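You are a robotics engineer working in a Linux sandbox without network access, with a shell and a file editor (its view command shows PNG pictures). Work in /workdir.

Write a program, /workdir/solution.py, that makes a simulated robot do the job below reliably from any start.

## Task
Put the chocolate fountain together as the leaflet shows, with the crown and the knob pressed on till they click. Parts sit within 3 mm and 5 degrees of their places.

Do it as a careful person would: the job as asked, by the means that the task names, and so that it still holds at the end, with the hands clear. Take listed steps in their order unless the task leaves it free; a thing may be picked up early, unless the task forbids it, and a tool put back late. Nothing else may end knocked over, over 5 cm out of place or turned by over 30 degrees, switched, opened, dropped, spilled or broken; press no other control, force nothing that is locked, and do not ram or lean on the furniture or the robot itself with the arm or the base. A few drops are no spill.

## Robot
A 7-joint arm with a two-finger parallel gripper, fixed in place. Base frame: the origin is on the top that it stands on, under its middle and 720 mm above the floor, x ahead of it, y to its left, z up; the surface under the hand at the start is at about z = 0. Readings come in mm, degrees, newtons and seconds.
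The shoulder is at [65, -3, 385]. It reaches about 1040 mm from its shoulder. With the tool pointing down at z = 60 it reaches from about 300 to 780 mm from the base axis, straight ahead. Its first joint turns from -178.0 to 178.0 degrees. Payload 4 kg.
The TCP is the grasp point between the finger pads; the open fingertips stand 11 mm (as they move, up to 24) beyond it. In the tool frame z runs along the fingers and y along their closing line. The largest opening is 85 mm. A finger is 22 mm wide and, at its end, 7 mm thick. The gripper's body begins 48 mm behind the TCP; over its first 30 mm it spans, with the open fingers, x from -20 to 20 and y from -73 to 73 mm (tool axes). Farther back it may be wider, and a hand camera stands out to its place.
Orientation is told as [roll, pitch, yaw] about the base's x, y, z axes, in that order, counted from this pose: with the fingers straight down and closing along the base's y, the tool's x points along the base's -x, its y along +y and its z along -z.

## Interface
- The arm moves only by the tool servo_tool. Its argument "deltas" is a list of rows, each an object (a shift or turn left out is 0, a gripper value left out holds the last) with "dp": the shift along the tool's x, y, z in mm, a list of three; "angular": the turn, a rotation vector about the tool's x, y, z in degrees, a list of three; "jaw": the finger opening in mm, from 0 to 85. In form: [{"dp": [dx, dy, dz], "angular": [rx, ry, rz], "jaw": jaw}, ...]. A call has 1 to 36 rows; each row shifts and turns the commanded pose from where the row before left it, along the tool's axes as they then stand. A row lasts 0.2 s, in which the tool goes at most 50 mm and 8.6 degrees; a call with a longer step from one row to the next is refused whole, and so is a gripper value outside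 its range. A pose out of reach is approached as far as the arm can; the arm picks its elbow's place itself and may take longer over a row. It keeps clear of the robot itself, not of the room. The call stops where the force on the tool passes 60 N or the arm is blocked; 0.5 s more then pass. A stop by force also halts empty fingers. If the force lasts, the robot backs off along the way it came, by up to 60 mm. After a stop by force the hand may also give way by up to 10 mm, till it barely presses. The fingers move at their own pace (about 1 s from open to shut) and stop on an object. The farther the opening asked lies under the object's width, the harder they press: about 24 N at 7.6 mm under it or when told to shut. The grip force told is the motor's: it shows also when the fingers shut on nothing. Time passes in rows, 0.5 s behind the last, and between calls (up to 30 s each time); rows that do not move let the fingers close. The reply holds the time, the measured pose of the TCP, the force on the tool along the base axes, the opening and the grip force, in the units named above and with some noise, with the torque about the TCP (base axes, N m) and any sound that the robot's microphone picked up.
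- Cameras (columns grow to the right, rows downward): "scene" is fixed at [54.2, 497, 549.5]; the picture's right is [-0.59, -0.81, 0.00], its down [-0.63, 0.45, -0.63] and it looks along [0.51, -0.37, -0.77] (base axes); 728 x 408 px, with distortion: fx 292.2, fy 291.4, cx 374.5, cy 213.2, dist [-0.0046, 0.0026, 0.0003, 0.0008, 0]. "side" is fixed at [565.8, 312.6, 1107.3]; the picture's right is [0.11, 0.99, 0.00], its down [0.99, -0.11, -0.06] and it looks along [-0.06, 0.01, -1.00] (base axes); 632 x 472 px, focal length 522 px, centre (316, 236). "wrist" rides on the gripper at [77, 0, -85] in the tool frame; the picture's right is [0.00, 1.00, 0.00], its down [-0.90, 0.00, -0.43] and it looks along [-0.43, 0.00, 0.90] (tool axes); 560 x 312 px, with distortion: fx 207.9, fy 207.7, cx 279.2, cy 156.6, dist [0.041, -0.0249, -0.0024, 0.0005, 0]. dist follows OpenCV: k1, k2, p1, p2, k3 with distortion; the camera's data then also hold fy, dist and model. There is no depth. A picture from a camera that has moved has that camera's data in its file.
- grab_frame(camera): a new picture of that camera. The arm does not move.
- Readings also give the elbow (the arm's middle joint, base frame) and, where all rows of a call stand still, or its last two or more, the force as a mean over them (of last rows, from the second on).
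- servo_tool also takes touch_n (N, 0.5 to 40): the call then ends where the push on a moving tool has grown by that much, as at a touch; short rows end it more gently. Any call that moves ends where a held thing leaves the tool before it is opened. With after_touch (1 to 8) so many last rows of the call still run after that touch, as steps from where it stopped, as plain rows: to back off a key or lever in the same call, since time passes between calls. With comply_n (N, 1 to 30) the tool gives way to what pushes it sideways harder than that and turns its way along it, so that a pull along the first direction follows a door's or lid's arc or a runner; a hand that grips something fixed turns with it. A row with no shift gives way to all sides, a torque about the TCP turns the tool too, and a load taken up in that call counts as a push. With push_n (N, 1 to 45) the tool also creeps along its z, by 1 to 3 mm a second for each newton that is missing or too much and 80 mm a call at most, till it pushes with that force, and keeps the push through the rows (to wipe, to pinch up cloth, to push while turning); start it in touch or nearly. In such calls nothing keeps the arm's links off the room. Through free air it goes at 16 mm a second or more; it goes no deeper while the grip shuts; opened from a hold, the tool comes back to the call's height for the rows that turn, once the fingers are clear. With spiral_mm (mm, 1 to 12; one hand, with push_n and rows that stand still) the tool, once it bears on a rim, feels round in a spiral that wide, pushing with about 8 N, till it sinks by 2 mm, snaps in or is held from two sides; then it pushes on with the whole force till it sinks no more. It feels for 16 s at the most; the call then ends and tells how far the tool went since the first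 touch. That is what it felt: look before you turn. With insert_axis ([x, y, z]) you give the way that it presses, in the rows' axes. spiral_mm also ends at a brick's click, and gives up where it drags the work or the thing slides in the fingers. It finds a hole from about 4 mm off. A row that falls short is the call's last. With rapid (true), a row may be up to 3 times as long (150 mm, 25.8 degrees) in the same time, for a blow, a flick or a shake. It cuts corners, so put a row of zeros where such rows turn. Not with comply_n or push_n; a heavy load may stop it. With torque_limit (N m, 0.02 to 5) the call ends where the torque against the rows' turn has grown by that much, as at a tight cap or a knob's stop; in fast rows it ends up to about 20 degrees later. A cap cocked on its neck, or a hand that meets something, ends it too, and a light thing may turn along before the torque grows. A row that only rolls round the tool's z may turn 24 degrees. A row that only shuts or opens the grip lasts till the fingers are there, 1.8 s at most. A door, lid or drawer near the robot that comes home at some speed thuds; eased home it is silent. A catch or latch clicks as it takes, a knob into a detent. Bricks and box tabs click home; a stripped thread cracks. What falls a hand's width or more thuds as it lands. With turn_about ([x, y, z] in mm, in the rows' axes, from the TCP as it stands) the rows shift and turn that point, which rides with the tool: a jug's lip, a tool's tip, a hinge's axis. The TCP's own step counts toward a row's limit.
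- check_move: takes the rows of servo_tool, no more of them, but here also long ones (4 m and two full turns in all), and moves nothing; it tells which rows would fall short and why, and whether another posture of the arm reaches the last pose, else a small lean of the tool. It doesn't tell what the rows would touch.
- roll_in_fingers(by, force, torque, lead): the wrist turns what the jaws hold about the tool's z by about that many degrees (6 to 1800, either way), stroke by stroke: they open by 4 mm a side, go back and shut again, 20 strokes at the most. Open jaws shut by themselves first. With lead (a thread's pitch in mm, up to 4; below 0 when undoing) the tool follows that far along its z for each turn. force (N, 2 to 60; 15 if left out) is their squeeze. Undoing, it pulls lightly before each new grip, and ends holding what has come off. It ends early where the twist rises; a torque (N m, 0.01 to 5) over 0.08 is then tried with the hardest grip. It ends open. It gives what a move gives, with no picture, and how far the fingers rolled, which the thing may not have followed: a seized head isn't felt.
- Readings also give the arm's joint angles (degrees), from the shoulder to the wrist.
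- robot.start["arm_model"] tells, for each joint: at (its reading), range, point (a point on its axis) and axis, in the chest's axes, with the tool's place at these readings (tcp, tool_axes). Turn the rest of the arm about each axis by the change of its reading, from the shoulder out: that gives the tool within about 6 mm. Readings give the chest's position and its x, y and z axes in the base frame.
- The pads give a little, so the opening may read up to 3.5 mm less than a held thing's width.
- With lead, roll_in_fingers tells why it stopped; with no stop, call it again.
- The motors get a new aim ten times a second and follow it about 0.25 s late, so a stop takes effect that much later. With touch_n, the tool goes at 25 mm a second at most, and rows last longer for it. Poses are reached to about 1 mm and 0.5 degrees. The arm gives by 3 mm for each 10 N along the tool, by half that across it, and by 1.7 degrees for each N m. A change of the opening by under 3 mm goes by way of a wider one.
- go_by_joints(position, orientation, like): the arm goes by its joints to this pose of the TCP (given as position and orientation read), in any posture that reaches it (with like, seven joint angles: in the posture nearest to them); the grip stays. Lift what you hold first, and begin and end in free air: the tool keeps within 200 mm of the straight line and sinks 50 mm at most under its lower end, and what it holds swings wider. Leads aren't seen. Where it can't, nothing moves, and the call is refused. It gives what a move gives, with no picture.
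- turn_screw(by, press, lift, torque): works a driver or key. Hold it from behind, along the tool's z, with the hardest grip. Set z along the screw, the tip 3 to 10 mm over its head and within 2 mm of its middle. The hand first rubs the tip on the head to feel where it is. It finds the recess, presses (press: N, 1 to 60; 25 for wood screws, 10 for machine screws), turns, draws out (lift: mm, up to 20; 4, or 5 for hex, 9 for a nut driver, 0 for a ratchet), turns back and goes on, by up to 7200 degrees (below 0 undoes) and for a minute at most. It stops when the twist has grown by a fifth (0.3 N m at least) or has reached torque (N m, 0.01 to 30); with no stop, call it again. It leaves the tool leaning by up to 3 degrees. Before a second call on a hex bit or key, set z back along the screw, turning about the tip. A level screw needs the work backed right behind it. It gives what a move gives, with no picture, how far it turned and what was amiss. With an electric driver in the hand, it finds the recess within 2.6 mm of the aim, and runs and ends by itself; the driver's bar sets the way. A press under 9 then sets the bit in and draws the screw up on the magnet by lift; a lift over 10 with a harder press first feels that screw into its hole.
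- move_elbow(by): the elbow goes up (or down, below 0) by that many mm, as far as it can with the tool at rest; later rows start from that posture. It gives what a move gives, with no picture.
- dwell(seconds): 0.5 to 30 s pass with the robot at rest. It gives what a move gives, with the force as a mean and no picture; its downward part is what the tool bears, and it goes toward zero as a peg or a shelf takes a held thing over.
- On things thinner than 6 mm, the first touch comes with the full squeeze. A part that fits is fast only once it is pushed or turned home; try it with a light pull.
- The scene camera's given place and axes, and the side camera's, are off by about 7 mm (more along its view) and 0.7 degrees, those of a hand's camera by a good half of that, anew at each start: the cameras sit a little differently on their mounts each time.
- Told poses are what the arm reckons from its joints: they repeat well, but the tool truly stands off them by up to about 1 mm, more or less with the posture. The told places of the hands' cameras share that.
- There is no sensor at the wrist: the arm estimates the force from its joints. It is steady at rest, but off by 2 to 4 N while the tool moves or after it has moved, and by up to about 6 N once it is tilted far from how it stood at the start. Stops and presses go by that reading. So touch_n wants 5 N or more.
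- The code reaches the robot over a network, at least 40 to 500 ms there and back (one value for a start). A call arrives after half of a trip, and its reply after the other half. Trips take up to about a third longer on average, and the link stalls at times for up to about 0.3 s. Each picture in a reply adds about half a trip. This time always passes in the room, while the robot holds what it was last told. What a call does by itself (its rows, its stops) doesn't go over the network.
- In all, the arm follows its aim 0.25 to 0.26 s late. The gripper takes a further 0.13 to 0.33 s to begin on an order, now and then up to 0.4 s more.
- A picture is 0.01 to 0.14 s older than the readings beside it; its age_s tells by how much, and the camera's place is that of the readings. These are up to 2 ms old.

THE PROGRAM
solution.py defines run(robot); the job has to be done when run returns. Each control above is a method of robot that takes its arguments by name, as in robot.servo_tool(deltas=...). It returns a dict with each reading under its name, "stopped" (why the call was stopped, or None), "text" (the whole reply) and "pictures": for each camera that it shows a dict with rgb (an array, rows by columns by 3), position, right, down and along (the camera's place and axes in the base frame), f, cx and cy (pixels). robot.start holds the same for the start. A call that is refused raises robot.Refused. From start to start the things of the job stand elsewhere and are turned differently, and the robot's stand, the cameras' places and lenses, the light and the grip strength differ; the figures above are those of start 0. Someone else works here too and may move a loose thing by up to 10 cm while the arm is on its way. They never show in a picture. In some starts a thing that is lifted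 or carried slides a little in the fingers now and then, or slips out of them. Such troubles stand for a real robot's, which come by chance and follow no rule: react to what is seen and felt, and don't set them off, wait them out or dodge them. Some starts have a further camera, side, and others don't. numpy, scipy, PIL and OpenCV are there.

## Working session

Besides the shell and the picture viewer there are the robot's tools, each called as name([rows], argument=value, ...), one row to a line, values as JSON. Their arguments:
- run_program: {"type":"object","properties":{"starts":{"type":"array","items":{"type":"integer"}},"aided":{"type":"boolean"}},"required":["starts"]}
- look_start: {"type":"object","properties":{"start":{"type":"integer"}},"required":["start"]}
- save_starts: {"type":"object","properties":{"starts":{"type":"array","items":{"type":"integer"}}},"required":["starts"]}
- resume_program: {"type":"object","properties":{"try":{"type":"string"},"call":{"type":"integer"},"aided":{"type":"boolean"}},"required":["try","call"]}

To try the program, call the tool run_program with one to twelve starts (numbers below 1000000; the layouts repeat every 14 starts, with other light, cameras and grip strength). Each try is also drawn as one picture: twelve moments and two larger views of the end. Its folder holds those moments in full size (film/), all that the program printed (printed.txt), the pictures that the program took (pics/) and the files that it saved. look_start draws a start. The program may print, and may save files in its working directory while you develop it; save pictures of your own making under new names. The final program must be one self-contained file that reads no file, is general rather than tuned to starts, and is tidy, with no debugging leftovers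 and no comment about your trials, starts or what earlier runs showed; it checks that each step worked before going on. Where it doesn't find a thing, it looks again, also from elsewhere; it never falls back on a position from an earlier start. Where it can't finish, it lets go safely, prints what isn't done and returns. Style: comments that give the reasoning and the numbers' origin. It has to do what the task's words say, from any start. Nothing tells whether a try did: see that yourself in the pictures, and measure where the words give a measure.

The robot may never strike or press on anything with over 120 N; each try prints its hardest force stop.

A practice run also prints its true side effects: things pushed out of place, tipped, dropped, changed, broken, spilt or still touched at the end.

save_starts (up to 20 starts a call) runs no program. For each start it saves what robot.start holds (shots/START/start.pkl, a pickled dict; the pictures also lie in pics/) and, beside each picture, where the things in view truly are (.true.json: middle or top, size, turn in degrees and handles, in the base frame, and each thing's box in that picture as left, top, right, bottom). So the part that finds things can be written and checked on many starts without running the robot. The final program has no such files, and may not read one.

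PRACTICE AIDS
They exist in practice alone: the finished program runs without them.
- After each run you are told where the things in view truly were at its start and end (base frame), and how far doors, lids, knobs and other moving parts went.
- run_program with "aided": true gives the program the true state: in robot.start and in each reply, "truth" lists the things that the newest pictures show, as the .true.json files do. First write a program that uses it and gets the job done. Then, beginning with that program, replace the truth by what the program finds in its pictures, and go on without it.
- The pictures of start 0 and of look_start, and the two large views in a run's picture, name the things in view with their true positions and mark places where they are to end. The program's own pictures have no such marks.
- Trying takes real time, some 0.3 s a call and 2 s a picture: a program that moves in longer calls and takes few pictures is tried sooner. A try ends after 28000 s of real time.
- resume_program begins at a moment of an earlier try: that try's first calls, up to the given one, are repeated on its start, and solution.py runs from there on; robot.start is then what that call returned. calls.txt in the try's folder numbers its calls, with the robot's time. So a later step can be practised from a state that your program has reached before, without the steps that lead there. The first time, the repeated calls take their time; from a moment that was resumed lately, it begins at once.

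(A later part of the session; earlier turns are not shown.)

```bash
cd /workdir && ls && ls src dev && wc -l src/*.py && cat src/p7_job.py
```

```text
dev
pics
runs
shots
solution.py
src
start0
v
dev:
E.pkl
E2.pkl
a1.py
a2.py
a3.py
build.sh
drop.py
dv.py
fake.py
fallen.py
final.py
geo.py
held.py
lib.py
lib2.py
mont.py
p6_old.py
p7_old.py
pos.pkl
q.py
slides.py
sub.py
t1.py
t10.py
t11.py
t12.py
t13.py
t2.py
t3.py
t4.py
t5.py
t6.py
t7.py
t8.py
t9.py
tail.py
yaw.py

src:
p1_geom.py
p3_vision.py
p3z_shapes.py
p4_fit.py
p5_arm.py
p6_scene.py
p7_job.py
   90 src/p1_geom.py
  191 src/p3_vision.py
   24 src/p3z_shapes.py
  189 src/p4_fit.py
   85 src/p5_arm.py
  222 src/p6_scene.py
  522 src/p7_job.py
 1323 total


def viewpoint(target, azimuth, lean, distance):
    """The tool pose at which the camera looks at the target from that distance."""
    R = hand(azimuth, lean)
    return Pose(target - R @ CAMERA(UP * distance), R)


def ways_to_take(name, pose):
    """The hand's azimuth and lean for each way of taking a part, and a cost for the less good ones."""
    if not has_fallen_over(pose):
        return [(azimuth, STEPS[name].lean, 0) for azimuth in AZIMUTHS]
    # Across its axis, and as nearly from its top end as the table allows: then it can be set down upright.
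    tops = AZIMUTHS if tilt_of(pose) > 150 else [azimuth_of(pose.axis)]
    ways = (0, -25, 0), (180, 45, 0), (0, 0, 30), (180, 20, 30)
    return [(top + azimuth, lean, cost) for top in tops for azimuth, lean, cost in ways]


def grip_pose(name, pose, azimuth, lean):
    """The tool pose that takes a part at that pose, with the camera's side toward the azimuth."""
    step = STEPS[name]
    R = hand(azimuth, lean)
    if has_fallen_over(pose):  # by its middle, with the fingertips 2 mm past its axis
        return Pose(pose(SHAPES[name].middle) - R @ UP * (fingertip(step.width) - 2), R)
    # A leaning hand takes the part with the lower corner of its pads, 7 mm from their middle.
    grip = Pose(UP * step.hold - R @ [-7 * (lean > 30), 0, fingertip(step.width)], R)
    return Pose(pose.p, turn(turn_between(UP, pose.axis))) * grip


def opening_for(name, pose):
    """How wide the fingers open to pass a part on both sides."""
    return PLAY + (2 * SHAPES[name].radius if has_fallen_over(pose) else STEPS[name].width)


def holding(in_hand, place, azimuth):
    """The tool pose that holds a part upright with its underside at that place."""
    R = hand(azimuth)
    R = turn(turn_between(R @ in_hand.axis, UP)) @ R
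    return Pose(place - R @ in_hand.p, R)


def backed_off(grip, by):
    """A grip's pose drawn back upward in the plane of the pads, so that they pass along the part."""
    way = UP - grip.R[:, 1] * grip.R[2, 1]
    return grip.shifted(by * way / np.linalg.norm(way))


def elbow_room(pose):
    """How near the wrist comes to the shoulder at this pose or on the way up from it."""
    x, y, z = pose(-UP * WRIST) - SHOULDER
    return np.linalg.norm([x, y, max(z, 0)])


def strain(pose):
    """A cost for a wrist that is much twisted, or near the ends of its reach (240 to 735 mm from the shoulder)."""
    wrist = pose(-UP * WRIST) - SHOULDER
    twist = wrap(azimuth_of(-pose.R[:, 1]) - 90 - azimuth_of(wrist))
    beyond = max(np.linalg.norm(wrist) - 690, 270 - elbow_room(pose), 0)
    return (beyond / 2.5) ** 2 + (twist / 25) ** 2 + (max(abs(twist) - 100, 0) / 2) ** 2


def poses_along(route):
    return [a.turned(s * turn_from(a.R, b.R)).shifted(s * (b.p - a.p))
            for a, b in zip(route, route[1:]) for s in np.linspace(0, 1, 20)]


AZIMUTHS = range(-150, 210, 10)
PLAY = 18      # the fingers open this much wider than a part, to pass it on both sides
CARRYING = 18  # mm a row, 90 mm a second: the auger, the least steady part, would topple from a little more


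class Job:
    def __init__(self, robot):
        self.arm, self.scene = Arm(robot), Scene()
        self.mishaps = (Trouble, robot.Refused)
        self.rack = {}       # where each part stood at first: flat and free once it is taken
        self.board = 0.0     # the direction of the blue board, and so of the square peg that the auger stands on
        self.taken_at = 0.0  # the hand's azimuth when it took the part,
        self.gripped = 0.0   # and the opening then

    # ------------------------------------------------------------------ getting about

    def feel(self, goal, **options):
        """A move that may end at a touch. Tells whether it got to the goal."""
        arm, scene = self.arm, self.scene
        arrived = arm.go(goal, **options)
        name = scene.held
        if name and ('left the tool' in (arm.stopped or '') or arm.width < self.gripped - 5):
            scene.loose[name], scene.held = Pose([*(arm.tool * scene.in_hand).p[:2], BOARD]), None
            arm.grip(self.gripped + PLAY)  # the fingers may have shut on the tower instead
            raise Trouble(f'the {name} slipped out of the fingers')
        if arrived and np.linalg.norm(goal.p - arm.tool.p) > 15:
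            raise Trouble('the arm fell short of its goal')
        return arrived

    def move(self, goal, **options):
        """A move through free air."""
        if not self.feel(goal, **options):
            raise Trouble(f'the arm was stopped: {self.arm.stopped}')

    def load(self):
        """Points on the held part, in the tool frame."""
        scene = self.scene
        return scene.in_hand(SHAPES[scene.held].skin) if scene.held else np.zeros((0, 3))

    def raised(self, pose, height=CLEAR - 12):
        """The pose, lifted till the hand and its load are above that height: by default, above the fountain."""
        lowest = min(pose(np.r_[HAND_BODY, self.load()])[:, 2].min(), pose.p[2] - 25)
        return pose.shifted(UP * max(height - lowest, 0))

    def effort(self, pose, opening, but=None):
        """A cost for a pose of the hand that is cramped, or hard to reach."""
        return self.scene.crowding(pose, opening, but) + strain(pose) + strain(self.raised(pose))

    def route(self, goal, height=CLEAR - 12):
        """Up, across and not down again. The hand turns the way that keeps the last joint off its stops."""
        start, goal = self.raised(self.arm.tool, height), self.raised(goal, height)
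        headings = []
        for pose in (start, goal):
            bearing = azimuth_of(pose.p - SHOULDER)
            headings.append(bearing + wrap(azimuth_of(-pose.R[:, 1]) - 90 - bearing))
        route = [start, goal]
        if abs(headings[1] - headings[0]) > 160:
            route.insert(1, Pose((start.p + goal.p) / 2, turn(UP * (headings[1] - headings[0]) / 2) @ start.R))
        if height < CLEAR + 100 and min(map(elbow_room, poses_along(route))) < 260:  # it would fold the arm up
            return self.route(goal, height + 20)
        return route

    def carrying_route(self, goal):
        """The way for the held part: low over the table to beside the goal, and only there upward.

        A part that slips out from so low stays upright. The flat tiers do from any height, and the hand that
        leans over them has no room beside the fountain, so they go straight up.
        """
        def crowding(pose):
            return self.scene.crowding(pose, self.gripped, load=self.load())

        toward = azimuth_of(self.arm.tool.p - goal.p)
        spots = [goal.shifted(far * heading(toward + a)) for far in (70, 110, 150, 200) for a in (0, -25, 25, -50, 50)]
        for height in (35, 55, 85) if STEPS[self.scene.held].lean < 30 else ():  # 35 clears the peg on the board
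            for spot in spots:
                route = self.route(spot.shifted(-UP * spot.p[2]), height) + [spot, goal]
                allowed = min(crowding(route[0]), 50) + 1  # it may start as close as 8 mm to a neighbour
                if all(crowding(pose) < allowed for pose in poses_along(route)[::-1]):
                    return route
        return self.route(goal)

    def follow(self, route, pace, jaw=None):
        if route[0].p[2] > self.arm.tool.p[2] + 3:
            self.move(route[0], pace=pace)
        for pose in route[1:]:
            self.move(pose, pace=pace, jaw=jaw)

    def travel(self, goal, jaw=None):
        """Go to above the goal, over everything."""
        self.follow(self.route(goal), 48, jaw)

    def unwind(self):
        """Straight moves wind the arm up toward its joints' stops: swing it, high up, into its plain posture."""
        self.arm.go(self.raised(self.arm.tool, CLEAR + 110))
        self.arm.swing_to(Pose([400, 300, 420], hand(40, 10)))

    def look_from(self, pose):
        """A picture from that pose, or from as little above it as there is room."""
        while self.scene.crowding(pose, 85, load=self.load()) and pose.p[2] < self.raised(pose).p[2]:
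            pose = pose.shifted(UP * 20)
        self.travel(pose, jaw=None if self.scene.held else 85)
        if self.arm.tool.p[2] > pose.p[2] + 3:
            self.move(pose)
        return self.arm.look()

    # ------------------------------------------------------------------ finding things

    def survey(self):
        """Look over the table, learn how the camera sits on the hand, and find all parts."""
        arm, scene = self.arm, self.scene
        self.unwind()
        views = [((410, 650, 20), 60, 30, 360), ((410, 650, 20), 130, 25, 360), ((400, 360, 40), 45, 10, 340),
                 ((440, 60, 20), 90, 0, 360), ((440, 60, 20), 0, 10, 400)]
        views = [viewpoint(np.array(target, float), *rest) for target, *rest in views]
        pictures = []
        for pose in views:
            self.travel(pose, jaw=85)
            pictures.append(arm.look())
        # The large rings can be told apart even before the camera's place is known.
        rings = ('basin', 'largest tier', 'large tier', 'small tier')
        self.learn_mount([(SHAPES[name], pose) for name in rings
                          for _, pose in scan(SHAPES[name], Pose(UP * BOARD), pictures, *AREA, slack=4)[:1]], pictures)
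        # Larger parts first: the places they take are then ruled out for the smaller ones.
        for name in (*rings, 'base', 'tower', 'smallest tier', 'crown', 'knob', 'auger'):
            if not scene.search(name, pictures):
                self.look_for(name)
        self.board = board_turn(pictures, scene.loose['auger'].p)
        self.rack = dict(scene.loose)
        # From afar a shift of the camera looks like a turn; close views with the hand turned part the two.
        pictures += [self.look_from(Pose(scene.loose['basin'].p + UP * 95, hand(azimuth))) for azimuth in (-75, 15, 105)]
        self.learn_mount([(SHAPES[name], pose) for name, pose in scene.loose.items() if name not in WHITE], pictures)

    def learn_mount(self, sightings, pictures):
        for _ in range(2):
            self.arm.mount, sightings = calibrate(sightings, pictures, self.arm.mount)
            for picture in pictures:
                picture.set_mount(self.arm.mount)

    def look_over(self, place, aside=0, twist=0):
        """A picture of a place on the table from high above, and from so many mm to the side."""
        place, bearing = place * [1, 1, 0], azimuth_of(place - SHOULDER)
        far = flat_distance(place, SHOULDER)
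        pose = viewpoint(place, bearing + twist, np.clip((far - 450) / 10, 10, 35), 380)
        return self.look_from(self.raised(pose.shifted(heading(bearing + 90) * aside)))

    def look_closely(self, name):
        """Two pictures of a loose part, 90 mm apart and from 180 mm above it."""
        shape = SHAPES[name]
        middle, distance = self.scene.loose[name](shape.middle), 180 + shape.height / 2
        # At a lean of 25 degrees the camera looks straight down.
        poses = [viewpoint(middle, azimuth, lean, distance) for lean in (25, 0) for azimuth in AZIMUTHS]
        pose = min(poses, key=lambda p: self.effort(p, 85))
        return [self.look_from(pose.shifted(pose.R[:, 1] * aside)) for aside in (-45, 45)]

    def pick_out(self, name, pictures, area):
        """Seek a part in these far views, and go close to each likely place to make sure."""
        scene = self.scene
        if name == 'base' or not self.rack:  # while the job hasn't begun, all parts stand upright
            return scene.search(name, pictures, area)
        best = 0, scene.loose[name]
        for _, guess in scene.candidates(name, pictures, area):
            scene.loose[name], middle = guess, guess(SHAPES[name].middle)[:2]
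            found = scene.candidates(name, self.look_closely(name), (middle - 20, middle + 20))
            best = max([best, *(pair for pair in found if pair[0] > SEEN + 0.05)], key=lambda pair: pair[0])
            if best[0] > 0.55:
                break
        merit, scene.loose[name] = best
        return merit > 0

    def look_for(self, name, near=None):
        """Find a part that is not where it was: look round its last place, then over the whole table."""
        if near is not None:
            # Three views side by side, so that heights can be told. A part is moved or bounces 140 mm at most.
            pictures = [self.look_over(near, aside) for aside in (-110, 0, 110)]
            if self.pick_out(name, pictures, (near[:2] - 140, near[:2] + 140)):
                return
        for twist in (25, -25):
            pictures = [self.look_over(np.array([430.0, y, 0]), twist=twist) for y in range(-20, 800, 150)]
            if self.pick_out(name, pictures, AREA):
                return
        raise Trouble(f'the {name} is nowhere to be seen')

    def inspect_fountain(self):
        """Measure the fountain from close above: its axis by the widest part, its turn by the console."""
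        scene = self.scene
        for _ in range(3):
            pictures = [self.look_from(Pose(scene.base([25, 0, 160]), hand(azimuth_of(scene.base.R[:, 0]))))]
            if scene.sight_fountain('basin' if scene.built else 'base', pictures):
                scene.sight_fountain('base', pictures, spread=0.2)
                return
            self.look_for('base', scene.base.p)
        raise Trouble('the fountain is not to be seen from above')

    def has_moved(self, name, pictures):
        """Measure a loose part again; if it is gone from its place, find it anew and say so."""
        scene = self.scene
        before = scene.loose[name]
        fit = scene.sight(name, before, pictures[-1:])
        if fit.quality < SEEN or fit.share < 0.3:
            self.look_for(name, before.p)
            return True
        scene.loose[name] = scene.sight(name, fit.pose, pictures, 1).pose if len(pictures) > 1 else fit.pose
        return flat_distance(fit.pose.p, before.p) > 8

    # ------------------------------------------------------------------ taking a part

    def placing_azimuths(self, name, taken_at):
        """Round parts go on at any azimuth; the auger's square socket must meet the shaft."""
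        if name != 'auger':
            return AZIMUTHS
        return taken_at + wrap(azimuth_of(self.scene.base.R[:, 0]) - self.board, 90) + np.array([0, -90, 90])

    def placing_cost(self, name, in_hand, azimuth):
        scene, step = self.scene, STEPS[name]
        pose = holding(in_hand, scene.home(name).p, azimuth)
        cost = scene.crowding(pose, step.width + PLAY, name) + strain(pose) + strain(pose.shifted(UP * step.stations[0]))
        if name in ('basin', 'auger', 'knob'):  # keep the console in view: past the basin it shows only aslant
            cost += ((abs(wrap(azimuth - azimuth_of(scene.base.R[:, 0]))) - 47 * (name == 'basin')) / 5) ** 2
        return cost

    def choose_way(self, name):
        """The hand's azimuth and lean for taking a part that leave most room and are within reach."""
        pose = self.scene.loose[name]

        def cost(way):
            azimuth, lean, total = way
            grip = grip_pose(name, pose, azimuth, lean)
            if name == 'auger':
                total += min(self.placing_cost(name, grip.inverse() * pose, a) for a in self.placing_azimuths(name, azimuth))
            return total + self.effort(grip, opening_for(name, pose), name)

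        for azimuth, lean, _ in sorted(ways_to_take(name, pose), key=cost)[:12]:
            grip = grip_pose(name, pose, azimuth, lean)
            if self.arm.reaches(self.route(grip) + [grip]):
                return azimuth, lean
        raise Trouble(f'the {name} is out of reach')

    def fetch(self, name):
        """Take a part, and look before each stage that it still stands there."""
        arm, scene = self.arm, self.scene
        for attempt in range(6):
            self.unwind()
            azimuth, lean = self.choose_way(name)
            opening, fallen = opening_for(name, scene.loose[name]), has_fallen_over(scene.loose[name])

            def grip(back=0):
                return backed_off(grip_pose(name, scene.loose[name], azimuth, lean), back)

            self.travel(grip(50), jaw=85)
            # Only the two tall parts could have been moved into the hand's way down.
            tall = [n for n in ('tower', 'auger') if n in scene.loose and (n == name or not attempt)]
            pictures = [arm.look()] if tall else []
            if any((n == name or scene.in_plain_view(n, pictures[0])) and self.has_moved(n, pictures) for n in tall):
                continue
            self.move(grip(50), jaw=opening)
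            pictures = [arm.look()]
            if self.has_moved(name, pictures):
                continue
            if not (self.feel(grip(12), pace=10, touch=10) and self.feel(grip(), pace=5, touch=10)):
                self.move(backed_off(arm.tool, 30))
                continue
            pictures.append(arm.look())
            if self.has_moved(name, pictures):
                continue
            if np.linalg.norm(grip().p - arm.tool.p) > 1.2:
                self.feel(grip(), pace=3, touch=10)
            arm.grip(0)
            if abs(arm.width + PLAY - opening) > (15 if fallen else 2.5):
                arm.grip(opening)
                continue
            in_hand = arm.tool.inverse() * scene.loose[name]
            in_hand.p[1] = grip().inverse()(scene.loose.pop(name).p)[1]  # the fingers have pushed it to their middle
            scene.held, scene.in_hand, self.taken_at, self.gripped = name, in_hand, azimuth, arm.width
            self.move(arm.tool.shifted(UP * 25), pace=8)
            if fallen:
                raise Trouble(f'the {name} had fallen over')
            return
        raise Trouble(f'the {name} could not be gripped')

    def let_go(self):
        """Let go of a part that stands on something, and draw the hand back."""
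        arm, scene, name = self.arm, self.scene, self.scene.held
        scene.loose[name], scene.held = arm.tool * scene.in_hand, None
        self.move(arm.tool.shifted(UP * 2.5))  # take the load off, so that the fingers don't drag the part
        arm.grip(self.gripped + PLAY)
        self.move(backed_off(arm.tool, 60), pace=15)

    def put_back(self):
        """Set the held part down where it stood at first, as upright as the table lets the hand lean."""
        scene = self.scene
        if self.has_clicked(scene.held):  # lifting it would take the fountain apart
            return self.let_go()
        lean = np.clip(np.degrees(np.arctan2(scene.in_hand.axis[0], -scene.in_hand.axis[2])), -35, 55)
        poses = []
        for azimuth in AZIMUTHS:
            points = self.load() @ hand(azimuth, lean).T
            poses.append(Pose(self.rack[scene.held].p - [*points.mean(0)[:2], points[:, 2].min()], hand(azimuth, lean)))
        pose = min(poses, key=lambda p: self.effort(p, self.gripped + PLAY))
        self.follow(self.carrying_route(pose.shifted(UP * 45)), CARRYING)
        if self.feel(pose.shifted(UP * 45), pace=25, touch=10):
            self.feel(pose.shifted(-UP * 15), pace=5, touch=7)
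        self.let_go()

    # ------------------------------------------------------------------ putting it in its place

    def over_seat(self, azimuth, height, offset=np.zeros(3)):
        """The tool pose that holds the part upright, that far above its seat."""
        scene = self.scene
        return holding(scene.in_hand, scene.home(scene.held).p + UP * height + offset, azimuth)

    def bring(self):
        """Carry the held part to above its place; tells the hand's azimuth there."""
        scene, name = self.scene, self.scene.held
        azimuths = self.placing_azimuths(name, self.taken_at)
        for azimuth in sorted(azimuths, key=lambda a: self.placing_cost(name, scene.in_hand, a))[:12]:
            route = self.carrying_route(self.over_seat(azimuth, STEPS[name].stations[0]))
            if self.arm.reaches(route + [self.over_seat(azimuth, 0)]):
                self.follow(route, CARRYING)
                return azimuth
        raise Trouble(f'the place of the {name} is out of reach')

    def line_up(self, azimuth, stations):
        """Come down station by station, looking at the part and at its place."""
        scene, name = self.scene, self.scene.held
        for height in stations:
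            first = height == STEPS[name].stations[0]
            if not self.feel(self.over_seat(azimuth, height), pace=25, touch=None if first else 8):
                self.move(self.arm.tool.shifted(UP * 8))
            pictures = [self.arm.look()]
            scene.sight_held(pictures[0])
            if name == 'basin':  # it hides the base but for the console's tip, which is enough for a check
                seen = not scene.console_is_gone(pictures)
            else:
                seen = any(scene.sight_fountain(guide, pictures, 2) for guide in (STEPS[name].guide, 'basin'))
            if name == 'auger':
                scene.sight_fountain('base', pictures, spread=0.2)
            if first and not seen:
                raise Trouble('the fountain is not where it was')

    def lower(self, azimuth, offset):
        """Lower the part till it bears on something, and tell how far above its seat that is."""
        arm, scene, name = self.arm, self.scene, self.scene.held
        step = STEPS[name]
        free = self.feel(self.over_seat(azimuth, step.enters + 5, offset), pace=4, touch=7)
        for height in (3.5, 2):  # joints stick a little: each correction on the way down takes out most of the rest
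            goal = self.over_seat(azimuth, step.enters + height, offset)
            if free and flat_distance(goal.p, arm.tool.p) > 0.35:
                free = self.feel(goal, touch=7)
        # 7 N is just above the noise of the force reading. The arm gives 0.3 mm a newton, so aim 8 mm too deep.
        goal = self.over_seat(azimuth, -8, offset)
        if free and self.feel(goal, pace=3, touch=7) and not self.has_clicked(name):
            raise Trouble(f'the {name} met nothing at its place')
        gap = (arm.tool * scene.in_hand).p[2] - scene.home(name).p[2]
        if step.clicks and gap < step.within and not self.has_clicked(name):  # it rests on its catch
            self.feel(goal, pace=2, touch=14)
        return gap

    def has_clicked(self, name):
        return STEPS[name].clicks and ('snap' in self.arm.heard or 'click' in self.arm.heard)

    def install(self):
        """Bring the held part to its place, let go of it there and look whether it stays."""
        arm, scene, name = self.arm, self.scene, self.scene.held
        step = STEPS[name]
        azimuth = self.bring()
        self.line_up(azimuth, step.stations)
        # If it rests on a rim, look again and try again, then 1 and 2 mm to each side.
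        offsets = [np.zeros(3)] * 2 + [r * heading(azimuth + a) for r in (1, 2) for a in (0, 180, 90, 270)]
        twist, twists = 0, [9, -9, 18, -18, 27, -27, 36, -36, 45]
        while True:
            gap = self.lower(azimuth + twist, offsets[0])
            if gap < step.within or self.has_clicked(name):
                break
            if name == 'auger' and gap < step.enters - 1.5 and twists:  # in the socket's mouth, but not square to it
                twist = twists.pop(0)
            else:
                offsets.pop(0)
            self.move(arm.tool.shifted(UP * (step.stations[-1] - min(gap, step.enters) + 2)), pace=6)
            if not offsets:
                raise Trouble(f'the {name} does not go home')
            self.line_up(azimuth + twist, step.stations[-1:])
        self.let_go()
        fit = scene.fit(name, scene.home(name), [arm.look()], freedom((1.2, 1.2, 1), (1, 1, 0)))
        if fit.quality < 0.2:  # steel shows poorly against steel
            raise Trouble(f'the {name} is not to be seen at its place')
        scene.loose[name] = fit.pose

    def press_home(self, name):
        """Press a part over its catch with the fingertips: that takes more force than a weak grip passes on."""
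        opening = 44 if name == 'crown' else 0  # on the crown's rim, which is 48 to 54 across; on the knob's middle
        top = self.scene.home(name)(UP * (SHAPES[name].height + fingertip(opening)))
        pose = min((Pose(top, hand(azimuth)) for azimuth in AZIMUTHS), key=lambda p: self.effort(p, opening, name))
        self.travel(pose, jaw=opening)
        self.move(pose.shifted(UP * 15), pace=25)
        for force in (20, 35):
            if not self.has_clicked(name):
                self.feel(pose.shifted(-UP * force * 0.4), pace=2, touch=force)
        self.move(pose.shifted(UP * 30), pace=15)
        if not self.has_clicked(name):
            raise Trouble(f'the {name} does not click')

    def attempt(self, name, again):
        """One try at fitting a part. After a mishap, first find out anew where the fountain and the part are."""
        scene = self.scene
        if again:
            if scene.held not in (None, 'auger'):  # the auger hides nothing, and can't stand by itself
                self.put_back()
            if self.has_clicked(name):
                return
            if not scene.held:
                self.unwind()
            self.inspect_fountain()
            if not scene.held:
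                self.look_for(name, scene.loose[name].p)
        if not scene.held and not scene.is_home(name, scene.loose[name]):
            self.fetch(name)
        if scene.held:
            self.install()
        if not self.has_clicked(name):
            if not scene.is_home(name, scene.loose[name]):
                raise Trouble(f'the {name} does not sit right')
            if STEPS[name].clicks:
                self.press_home(name)

    def fit_part(self, name):
        self.arm.heard = ''
        for count in range(8):
            try:
                self.attempt(name, again=count > 0)
            except self.mishaps as mishap:
                print(f'{name}: {mishap}')
            else:
                del self.scene.loose[name]
                self.scene.built.append(name)
                return
        raise Trouble(f'the {name} could not be fitted')

    def run(self):
        try:
            self.survey()
            self.inspect_fountain()
            for name in STEPS:
                self.fit_part(name)
        except self.mishaps as mishap:
            print(f'Giving up: {mishap}. Not fitted:', ', '.join(n for n in STEPS if n not in self.scene.built))
        try:
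            if self.scene.held:
                self.put_back()
            self.move(self.raised(self.arm.tool))
        except self.mishaps as mishap:
            self.arm.grip(85)
            print(f'The hand is not clear: {mishap}')


def run(robot):
    Job(robot).run()
```

```bash
cd /workdir && cat src/p5_arm.py src/p6_scene.py
```

```text
class Trouble(Exception):
    """A step did not work out; the message says how."""


def hand(azimuth, lean=0):
    """Tool axes with the camera's side toward the azimuth; a lean swings the fingers out under the camera."""
    return turn(UP * azimuth) @ turn([0, -lean, 0]) @ np.diag([1.0, -1.0, -1.0])


class Arm:
    """Moves, grip and pictures. Each move is reckoned from the measured pose, so errors don't add up."""

    def __init__(self, robot):
        self.robot, self.mount, self.heard = robot, np.zeros(6), ''
        self.read(robot.start)
        self.axes = self.tool.R  # the commanded axes, in which the rows are given

    def read(self, reply):
        self.tool = Pose(reply['position'], Rotation.from_euler('xyz', reply['orientation'], True).as_matrix() @ hand(180))
        self.width, self.stopped = reply['width'], reply.get('stopped')
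        self.heard += str(reply.get('heard') or '')

    def rows(self, shift, spin, pace):
        """Rows for a straight move, eased in and out, and the commanded axes after them."""
        full = max(np.linalg.norm(shift) / pace, np.linalg.norm(spin) / 8.0, 0.01)  # a row turns 8.6 degrees at most
        shares = np.r_[0.4, np.ones(int(np.ceil(full - 0.8))), 0.4] if full > 1 else np.ones(1)
        rows, axes = [], self.axes
        for share in shares / shares.sum():
            rows.append({'dp': (share * shift @ axes).tolist(), 'angular': (share * spin @ axes).tolist()})
            axes = turn(share * spin) @ axes
        return rows, axes

    def step(self, shift, spin=np.zeros(3), pace=40, jaw=None, touch=None):
        """Move by a shift and a turn (base axes), at `pace` mm a row. Tells whether it got to the end."""
        rows, axes = self.rows(np.array(shift, float), spin, pace)
        if jaw is not None:
            rows[0]['jaw'] = jaw
        for first in range(0, len(rows), 36):
            self.read(self.robot.servo_tool(deltas=rows[first:first + 36], **({'touch_n': touch} if touch else {})))
            if self.stopped:
                break
        self.axes = axes
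        if np.linalg.norm(turn_from(axes, self.tool.R)) > 2.5:
            self.axes = self.tool.R
        return not self.stopped

    def go(self, goal, **options):
        return self.step(goal.p - self.tool.p, turn_from(self.tool.R, goal.R), **options)

    def reaches(self, poses):
        """Whether the arm can go through these poses in straight lines."""
        rows, last = [], self.tool
        for pose in poses:
            rows.append({'dp': last.inverse()(pose.p).tolist(), 'angular': (turn_from(last.R, pose.R) @ last.R).tolist()})
            last = pose
        return 'would fall short' not in self.robot.check_move(deltas=rows)

    def swing_to(self, goal):
        """Go there by the joints, into the posture with the elbow up and the wrist untwisted."""
        angles = Rotation.from_matrix(goal.R @ hand(180).T).as_euler('xyz', True)
        bearing = azimuth_of(goal.p - SHOULDER)
        like = [bearing, 25, 0, 100, 0, 45, 0]
        self.read(self.robot.go_by_joints(position=goal.p.tolist(), orientation=angles.tolist(), like=like))
        self.axes = self.tool.R if self.stopped else goal.R

    def grip(self, opening):
        self.read(self.robot.servo_tool(deltas=[{'jaw': opening}]))

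    def look(self):
        return Picture(self.robot.grab_frame(camera='wrist')['pictures']['wrist'], self.tool, self.width, self.mount)


def box_points(x, y, z):
    return np.stack(np.meshgrid(*[np.linspace(a, b, int((b - a) / 14) + 2) for a, b in (x, y, z)]), -1).reshape(-1, 3)


SHOULDER = np.array([62.0, 0.0, 385.0])
WRIST = 310.0  # from the TCP back to the wrist joint
CAMERA = Pose([77, 0, -85], np.array([[0, 1, 0], [-0.903, 0, -0.43], [-0.43, 0, 0.903]]).T)
# The hand behind the fingers (tool frame): knuckles, body and wrist, camera, and the boxes on the flange.
HAND_BODY = np.concatenate([box_points((-20, 20), (-73, 73), (-95, -35)), box_points((-45, 45), (-45, 45), (-330, -78)),
                            box_points((38, 98), (-30, 30), (-125, -84)), box_points((38, 85), (-50, 50), (-180, -125)),
                            box_points((-62, -38), (-30, 30), (-135, -85))])


@dataclass
class Step:
    """How one part is taken and put in its place. Lengths in mm, measured on the parts."""
    width: float      # the opening that is read with the part in the fingers
    hold: float       # height of the fingertips above its underside: deep, so that a slide doesn't lose it
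    lean: float       # of the hand, in degrees; 45 keeps the palm off the tower that a ring passes down
    guide: str        # the part that shows where this one goes
    seat: float       # height of its underside above the table when it is home
    enters: float     # how far above that it first meets a tight place
    stations: tuple   # heights above the seat at which to stop, look and correct
    clicks: bool = False

    @property
    def within(self):
        """How far above its seat a part that is on may come to rest: a catch holds it up by about 2 mm."""
        return 4.5 if self.clicks else 2.5


# In the leaflet's order.
STEPS = {
    'basin': Step(25.9, 4.5, 0, 'base', 60, 25, (45,)),  # by its hub: pinched by the wall, it would sag
    'auger': Step(9.6, 140, 0, 'basin', 72, 13, (70, 24)),
    'tower': Step(33.9, 138, 0, 'basin', 64, 10, (190, 150, 25)),
    'largest tier': Step(55.0, 18, 45, 'tower', 100, 28, (140, 38)),
    'large tier': Step(50.4, 18, 45, 'tower', 128, 28, (112, 38)),
    'small tier': Step(45.2, 18, 45, 'tower', 156, 28, (84, 38)),
    'smallest tier': Step(40.3, 18, 45, 'tower', 184, 30, (70, 40)),
    'crown': Step(53.2, 5, 0, 'tower', 221, 9, (70, 24), clicks=True),
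    'knob': Step(25.9, 4, -12, 'base', 30, 10, (90, 22), clicks=True),
}
TABLE = -0.7
SPINDLE = 112.0  # from the fountain's axis to the knob's
CLEAR = 265.0    # nothing on the table is higher than the leaflet
AREA = np.array([240.0, -160.0]), np.array([620.0, 860.0])  # the table between the leaflet and its far edge
WHITE = ('auger', 'knob')
ON_ITS_SIDE = {'tower': 94, 'crown': 74, 'knob': 90}  # the parts that can be stood up again, and their tilts
SEEN = 0.33      # the quality from which a fit counts: chance edges give up to 0.3, a part 0.45 and more


def has_fallen_over(pose):
    return tilt_of(pose) > 50


def has_its_colour(name, pose, picture):
    """The crown is dark brown (0.4 to 0.75, where table and boards have 0.9 and more); steel mirrors any colour."""
    if name in WHITE:
        return brightness(SHAPES[name], pose, picture) > 1.3
    return name != 'crown' or darkness(SHAPES[name], pose, picture) < 0.85


def rests(name):
    """The ways in which a part may lie after a fall, each as its pose with the middle over the origin."""
    shape = SHAPES[name]
    ways = [(0, 0, z) for z in (3, 30, 65)]  # on the table or a board, on another part, in the basin
    ways += [(tilt, a, 10) for tilt in (17, 34) for a in range(0, 360, 45)]
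    if name in ON_ITS_SIDE:
        ways += [(ON_ITS_SIDE[name], a, 3) for a in range(0, 360, 4 if shape.height > 100 else 20)] + [(180, 0, 3)]
    poses = [(Pose(np.zeros(3), turn(tilt * heading(a))), z) for tilt, a, z in ways]
    return [pose.shifted([*-pose(shape.middle)[:2], z - pose(shape.skin)[:, 2].min()]) for pose, z in poses]


class Scene:
    """What stands where, and how that is read from pictures."""

    def __init__(self):
        self.base = None     # the fountain's axis on the table; its x points to the console
        self.built = []
        self.loose = {}      # where the parts that are still to be fitted were last seen
        self.held = None     # the name of the part in the fingers,
        self.in_hand = None  # and its pose in the tool frame

    def home(self, name):
        """The pose that a part has in the finished fountain."""
        if name == 'base':
            return self.base
        return self.base * Pose([SPINDLE if name == 'knob' else 0, 0, STEPS[name].seat])

    def is_home(self, name, pose):
        """Within the task's 3 mm and 5 degrees; from above, heights are seen only to about 3 mm more."""
        off = pose.p - self.home(name).p
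        return np.hypot(*off[:2]) < 3 and abs(off[2]) < 6 and tilt_of(pose) < 5

    def things(self):
        fountain = ['base', *self.built] if self.base else []
        return {**{name: self.home(name) for name in fountain}, **self.loose}

    def neighbours(self, name, near, picture):
        """The shapes and poses of what may hide a part near that place."""
        things = {n: pose for n, pose in self.things().items() if flat_distance(pose.p, near) < 220}
        if self.held:
            things[self.held] = picture.tool * self.in_hand
        return [(SHAPES[n], pose) for n, pose in things.items() if n != name]

    def in_plain_view(self, name, picture):
        pose = self.loose.get(name)
        return pose and Trace(SHAPES[name], pose, picture, 0, self.neighbours(name, pose.p, picture)).share > 0.8

    def fit(self, name, guess, pictures, ways, pivot=None):
        return Fit(SHAPES[name], guess, pictures, ways, self.neighbours(name, guess.p, pictures[-1]), pivot)

    def sight(self, name, guess, pictures, spread=3):
        """The best fit of a loose part near the guess. Flat on a board or the table is likelier than askew."""
        shape = SHAPES[name]
        ways = freedom((spread, spread, 4), (spread, spread, 0) / np.sqrt(max(shape.height / 40, 1)), guess.R)
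        fits = [(self.fit(name, guess, pictures, ways, guess(shape.middle)), 0)]
        if tilt_of(guess) < 15:
            fits += [(self.fit(name, Pose([*guess.p[:2], z]), pictures, freedom((spread, spread, 0.5))), bonus)
                     for z, bonus in ((BOARD, 0.1), (TABLE, 0.07))]
        return max(fits, key=lambda pair: pair[0].quality + pair[1])[0]

    def merit(self, name, fit):
        """A fit's quality, less what speaks against it being that part."""
        shape = SHAPES[name]
        if fit.share < 0.3 or fit.pose(shape.skin)[:, 2].min() < TABLE - 5:
            return 0.0
        if not any(has_its_colour(name, fit.pose, trace.picture) for trace in fit.traces):
            return 0.0
        quality = min(fit.quality, 2 * fit.weakest()) if has_fallen_over(fit.pose) else fit.quality
        # Another part's rings may pass for this one's, so a pose within that part needs a better fit.
        middle = [fit.pose(shape.middle)]
        within = any(SHAPES[n].distance(other.inverse()(middle)) < 0 for n, other in self.loose.items() if n != name)
        return quality - 0.15 * within - 0.1 * (tilt_of(fit.pose) > 150)  # few falls end upside down

    def vacant(self, name, pose):
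        return all(flat_distance(pose.p, other.p) > SHAPES[name].radius + SHAPES[n].radius - 10
                   for n, other in self.things().items() if n != name and (name != 'base' or n in self.loose))

    def search(self, name, pictures, area=AREA):
        """Seek a part that stands upright, where no other part is known to stand."""
        if name == 'base':
            return self.search_base(pictures, area)
        shape = SHAPES[name]
        found = [pose for _, pose in scan(shape, Pose(UP * BOARD), pictures, *area, slack=1) if self.vacant(name, pose)]
        for pose in found[:5]:
            views = best_views(shape, pose, pictures)
            fit = views and self.sight(name, pose, views)
            if fit and self.merit(name, fit) > SEEN:
                self.loose[name] = fit.pose
                return True
        return False

    def candidates(self, name, pictures, area):
        """Where a part may lie, also askew, on other parts or on the fountain: up to three merits and poses."""
        shape = SHAPES[name]
        leads = [(score, pose, picture) for picture in pictures for rest in rests(name)
                 for score, pose in scan(shape, rest, [picture], *area, slack=1)[:8 if name in (*WHITE, 'crown') else 3]]
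        guesses, tried = [self.loose[name]], []
        for _, pose, picture in sorted(leads, key=lambda lead: -lead[0]):
            middle = pose(shape.middle)
            rivals = sum(flat_distance(middle, other) < 20 for other in tried)
            if len(tried) < 24 and rivals < 6 and has_its_colour(name, pose, picture):
                tried.append(middle)
                # One picture leaves the distance open: the part may be farther along the line of sight.
                ray = (middle - picture.camera.p) / np.linalg.norm(middle - picture.camera.p)
                ways = np.r_[freedom((1.5, 1.5, 12), axes=turn(turn_between(UP, ray))),
                             freedom((0, 0, 0), (7, 7, 0) / np.sqrt(max(shape.height / 40, 1)), pose.R)]
                guesses.append(self.fit(name, pose, [picture], ways, middle).pose)
        guesses += [self.home(name).shifted(UP * z) for z in range(0, STEPS[name].stations[0], 10)]
        fits = [self.sight(name, guess, pictures) for guess in guesses]
        found = []
        for merit, fit in sorted(((self.merit(name, fit), fit) for fit in fits), key=lambda pair: -pair[0]):
            if merit > 0.22 and all(np.linalg.norm(fit.pose.p - pose.p) > 12 for _, pose in found):
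                found.append((merit, fit.pose))
        return found[:3]

    def search_base(self, pictures, area):
        """Seek the fountain by its widest part that shows from above, then its console all round."""
        name = 'basin' if self.built else 'base'
        shape, before = SHAPES[name], self.base
        rest = Pose(UP * (STEPS[name].seat + TABLE if self.built else TABLE))
        found = [pose for _, pose in scan(shape, rest, pictures, *area, slack=1) if self.vacant('base', pose)]
        for pose in found[:3]:
            views = best_views(shape, pose, pictures)
            self.base = Pose([*pose.p[:2], TABLE])
            if self.sight_fountain(name, views):
                tries = [self.base.turned(UP * a) for a in range(0, 360, 4)]
                self.base = max(tries, key=lambda base: console_edges(base, views))
                self.sight_fountain('base', views)
                return True
        self.base = before
        return False

    def sight_fountain(self, guide, pictures, spread=3):
        """Measure where the fountain stands by one of its parts; False if that isn't seen near its place."""
        guess = self.home(guide)
        fit = self.fit(guide, guess, pictures, freedom((spread, spread, 0.4), (0, 0, 2.5 * (guide == 'base'))))
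        if fit.quality < SEEN or fit.count < 5:
            return False
        self.base = Pose([*fit.pose.p[:2], TABLE], fit.pose.R)
        return True

    def console_is_gone(self, pictures):
        """Whether enough of the console's place is in view to tell that it isn't there."""
        fit = self.fit('base', self.base, pictures, freedom((3, 3, 0.4), (0, 0, 2.5)))
        return fit.count >= 10 and (fit.quality < SEEN or flat_distance(fit.pose.p, self.base.p) > 5)

    def sight_held(self, picture):
        """Measure where the part sits in the fingers now: as it did, or slid down, or else turned in them too."""
        tool = picture.tool
        guess = tool * self.in_hand
        pivot = guess(UP * (STEPS[self.held].hold + 4))
        steady = freedom((1, 0.3, 1), (0.25, 1, 0), tool.R)  # the pads fix it along their closing line only
        fits = [self.fit(self.held, guess, [picture], ways, pivot)
                for ways in (steady, np.r_[steady, freedom((0, 0, 6))], 4 * steady)]
        doubt = 0.15 if self.held in WHITE else 0.08  # what more freedom gains by chance; white parts have few edges
        fit = max(zip(fits, (doubt, doubt - 0.05, 0)), key=lambda pair: pair[0].quality + pair[1])[0]
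        if fit.quality > SEEN:
            self.in_hand = tool.inverse() * fit.pose

    def crowding(self, tool, opening, but=None, load=np.zeros((0, 3))):
        """How far the hand and its load come within 15 mm of parts, leaflet and table, as a cost."""
        y, z = opening / 2, fingertip(opening)
        fingers = [box_points((-13, 13), side, (-40, z)) for side in ((y, y + 14), (-y - 14, -y))]
        points = tool(np.concatenate([HAND_BODY, *fingers, load]))
        # The leaflet's foot is at most 255 mm ahead of the robot, on its left; it leans back by 1 in 2.
        # That is its worst place, so a third of the distance from it will do.
        x, y, z = points.T
        gaps = [np.max([0.9 * (x - 255 + z / 2), 150 - y, z - CLEAR], 0).min() / 3, tool(HAND_BODY)[:, 2].min() - BOARD]
        gaps += [SHAPES[n].distance(pose.inverse()(points)) for n, pose in self.things().items() if n != but]
        return sum(max(15 - gap, 0) ** 2 + 20 * max(3 - gap, 0) for gap in gaps)
```

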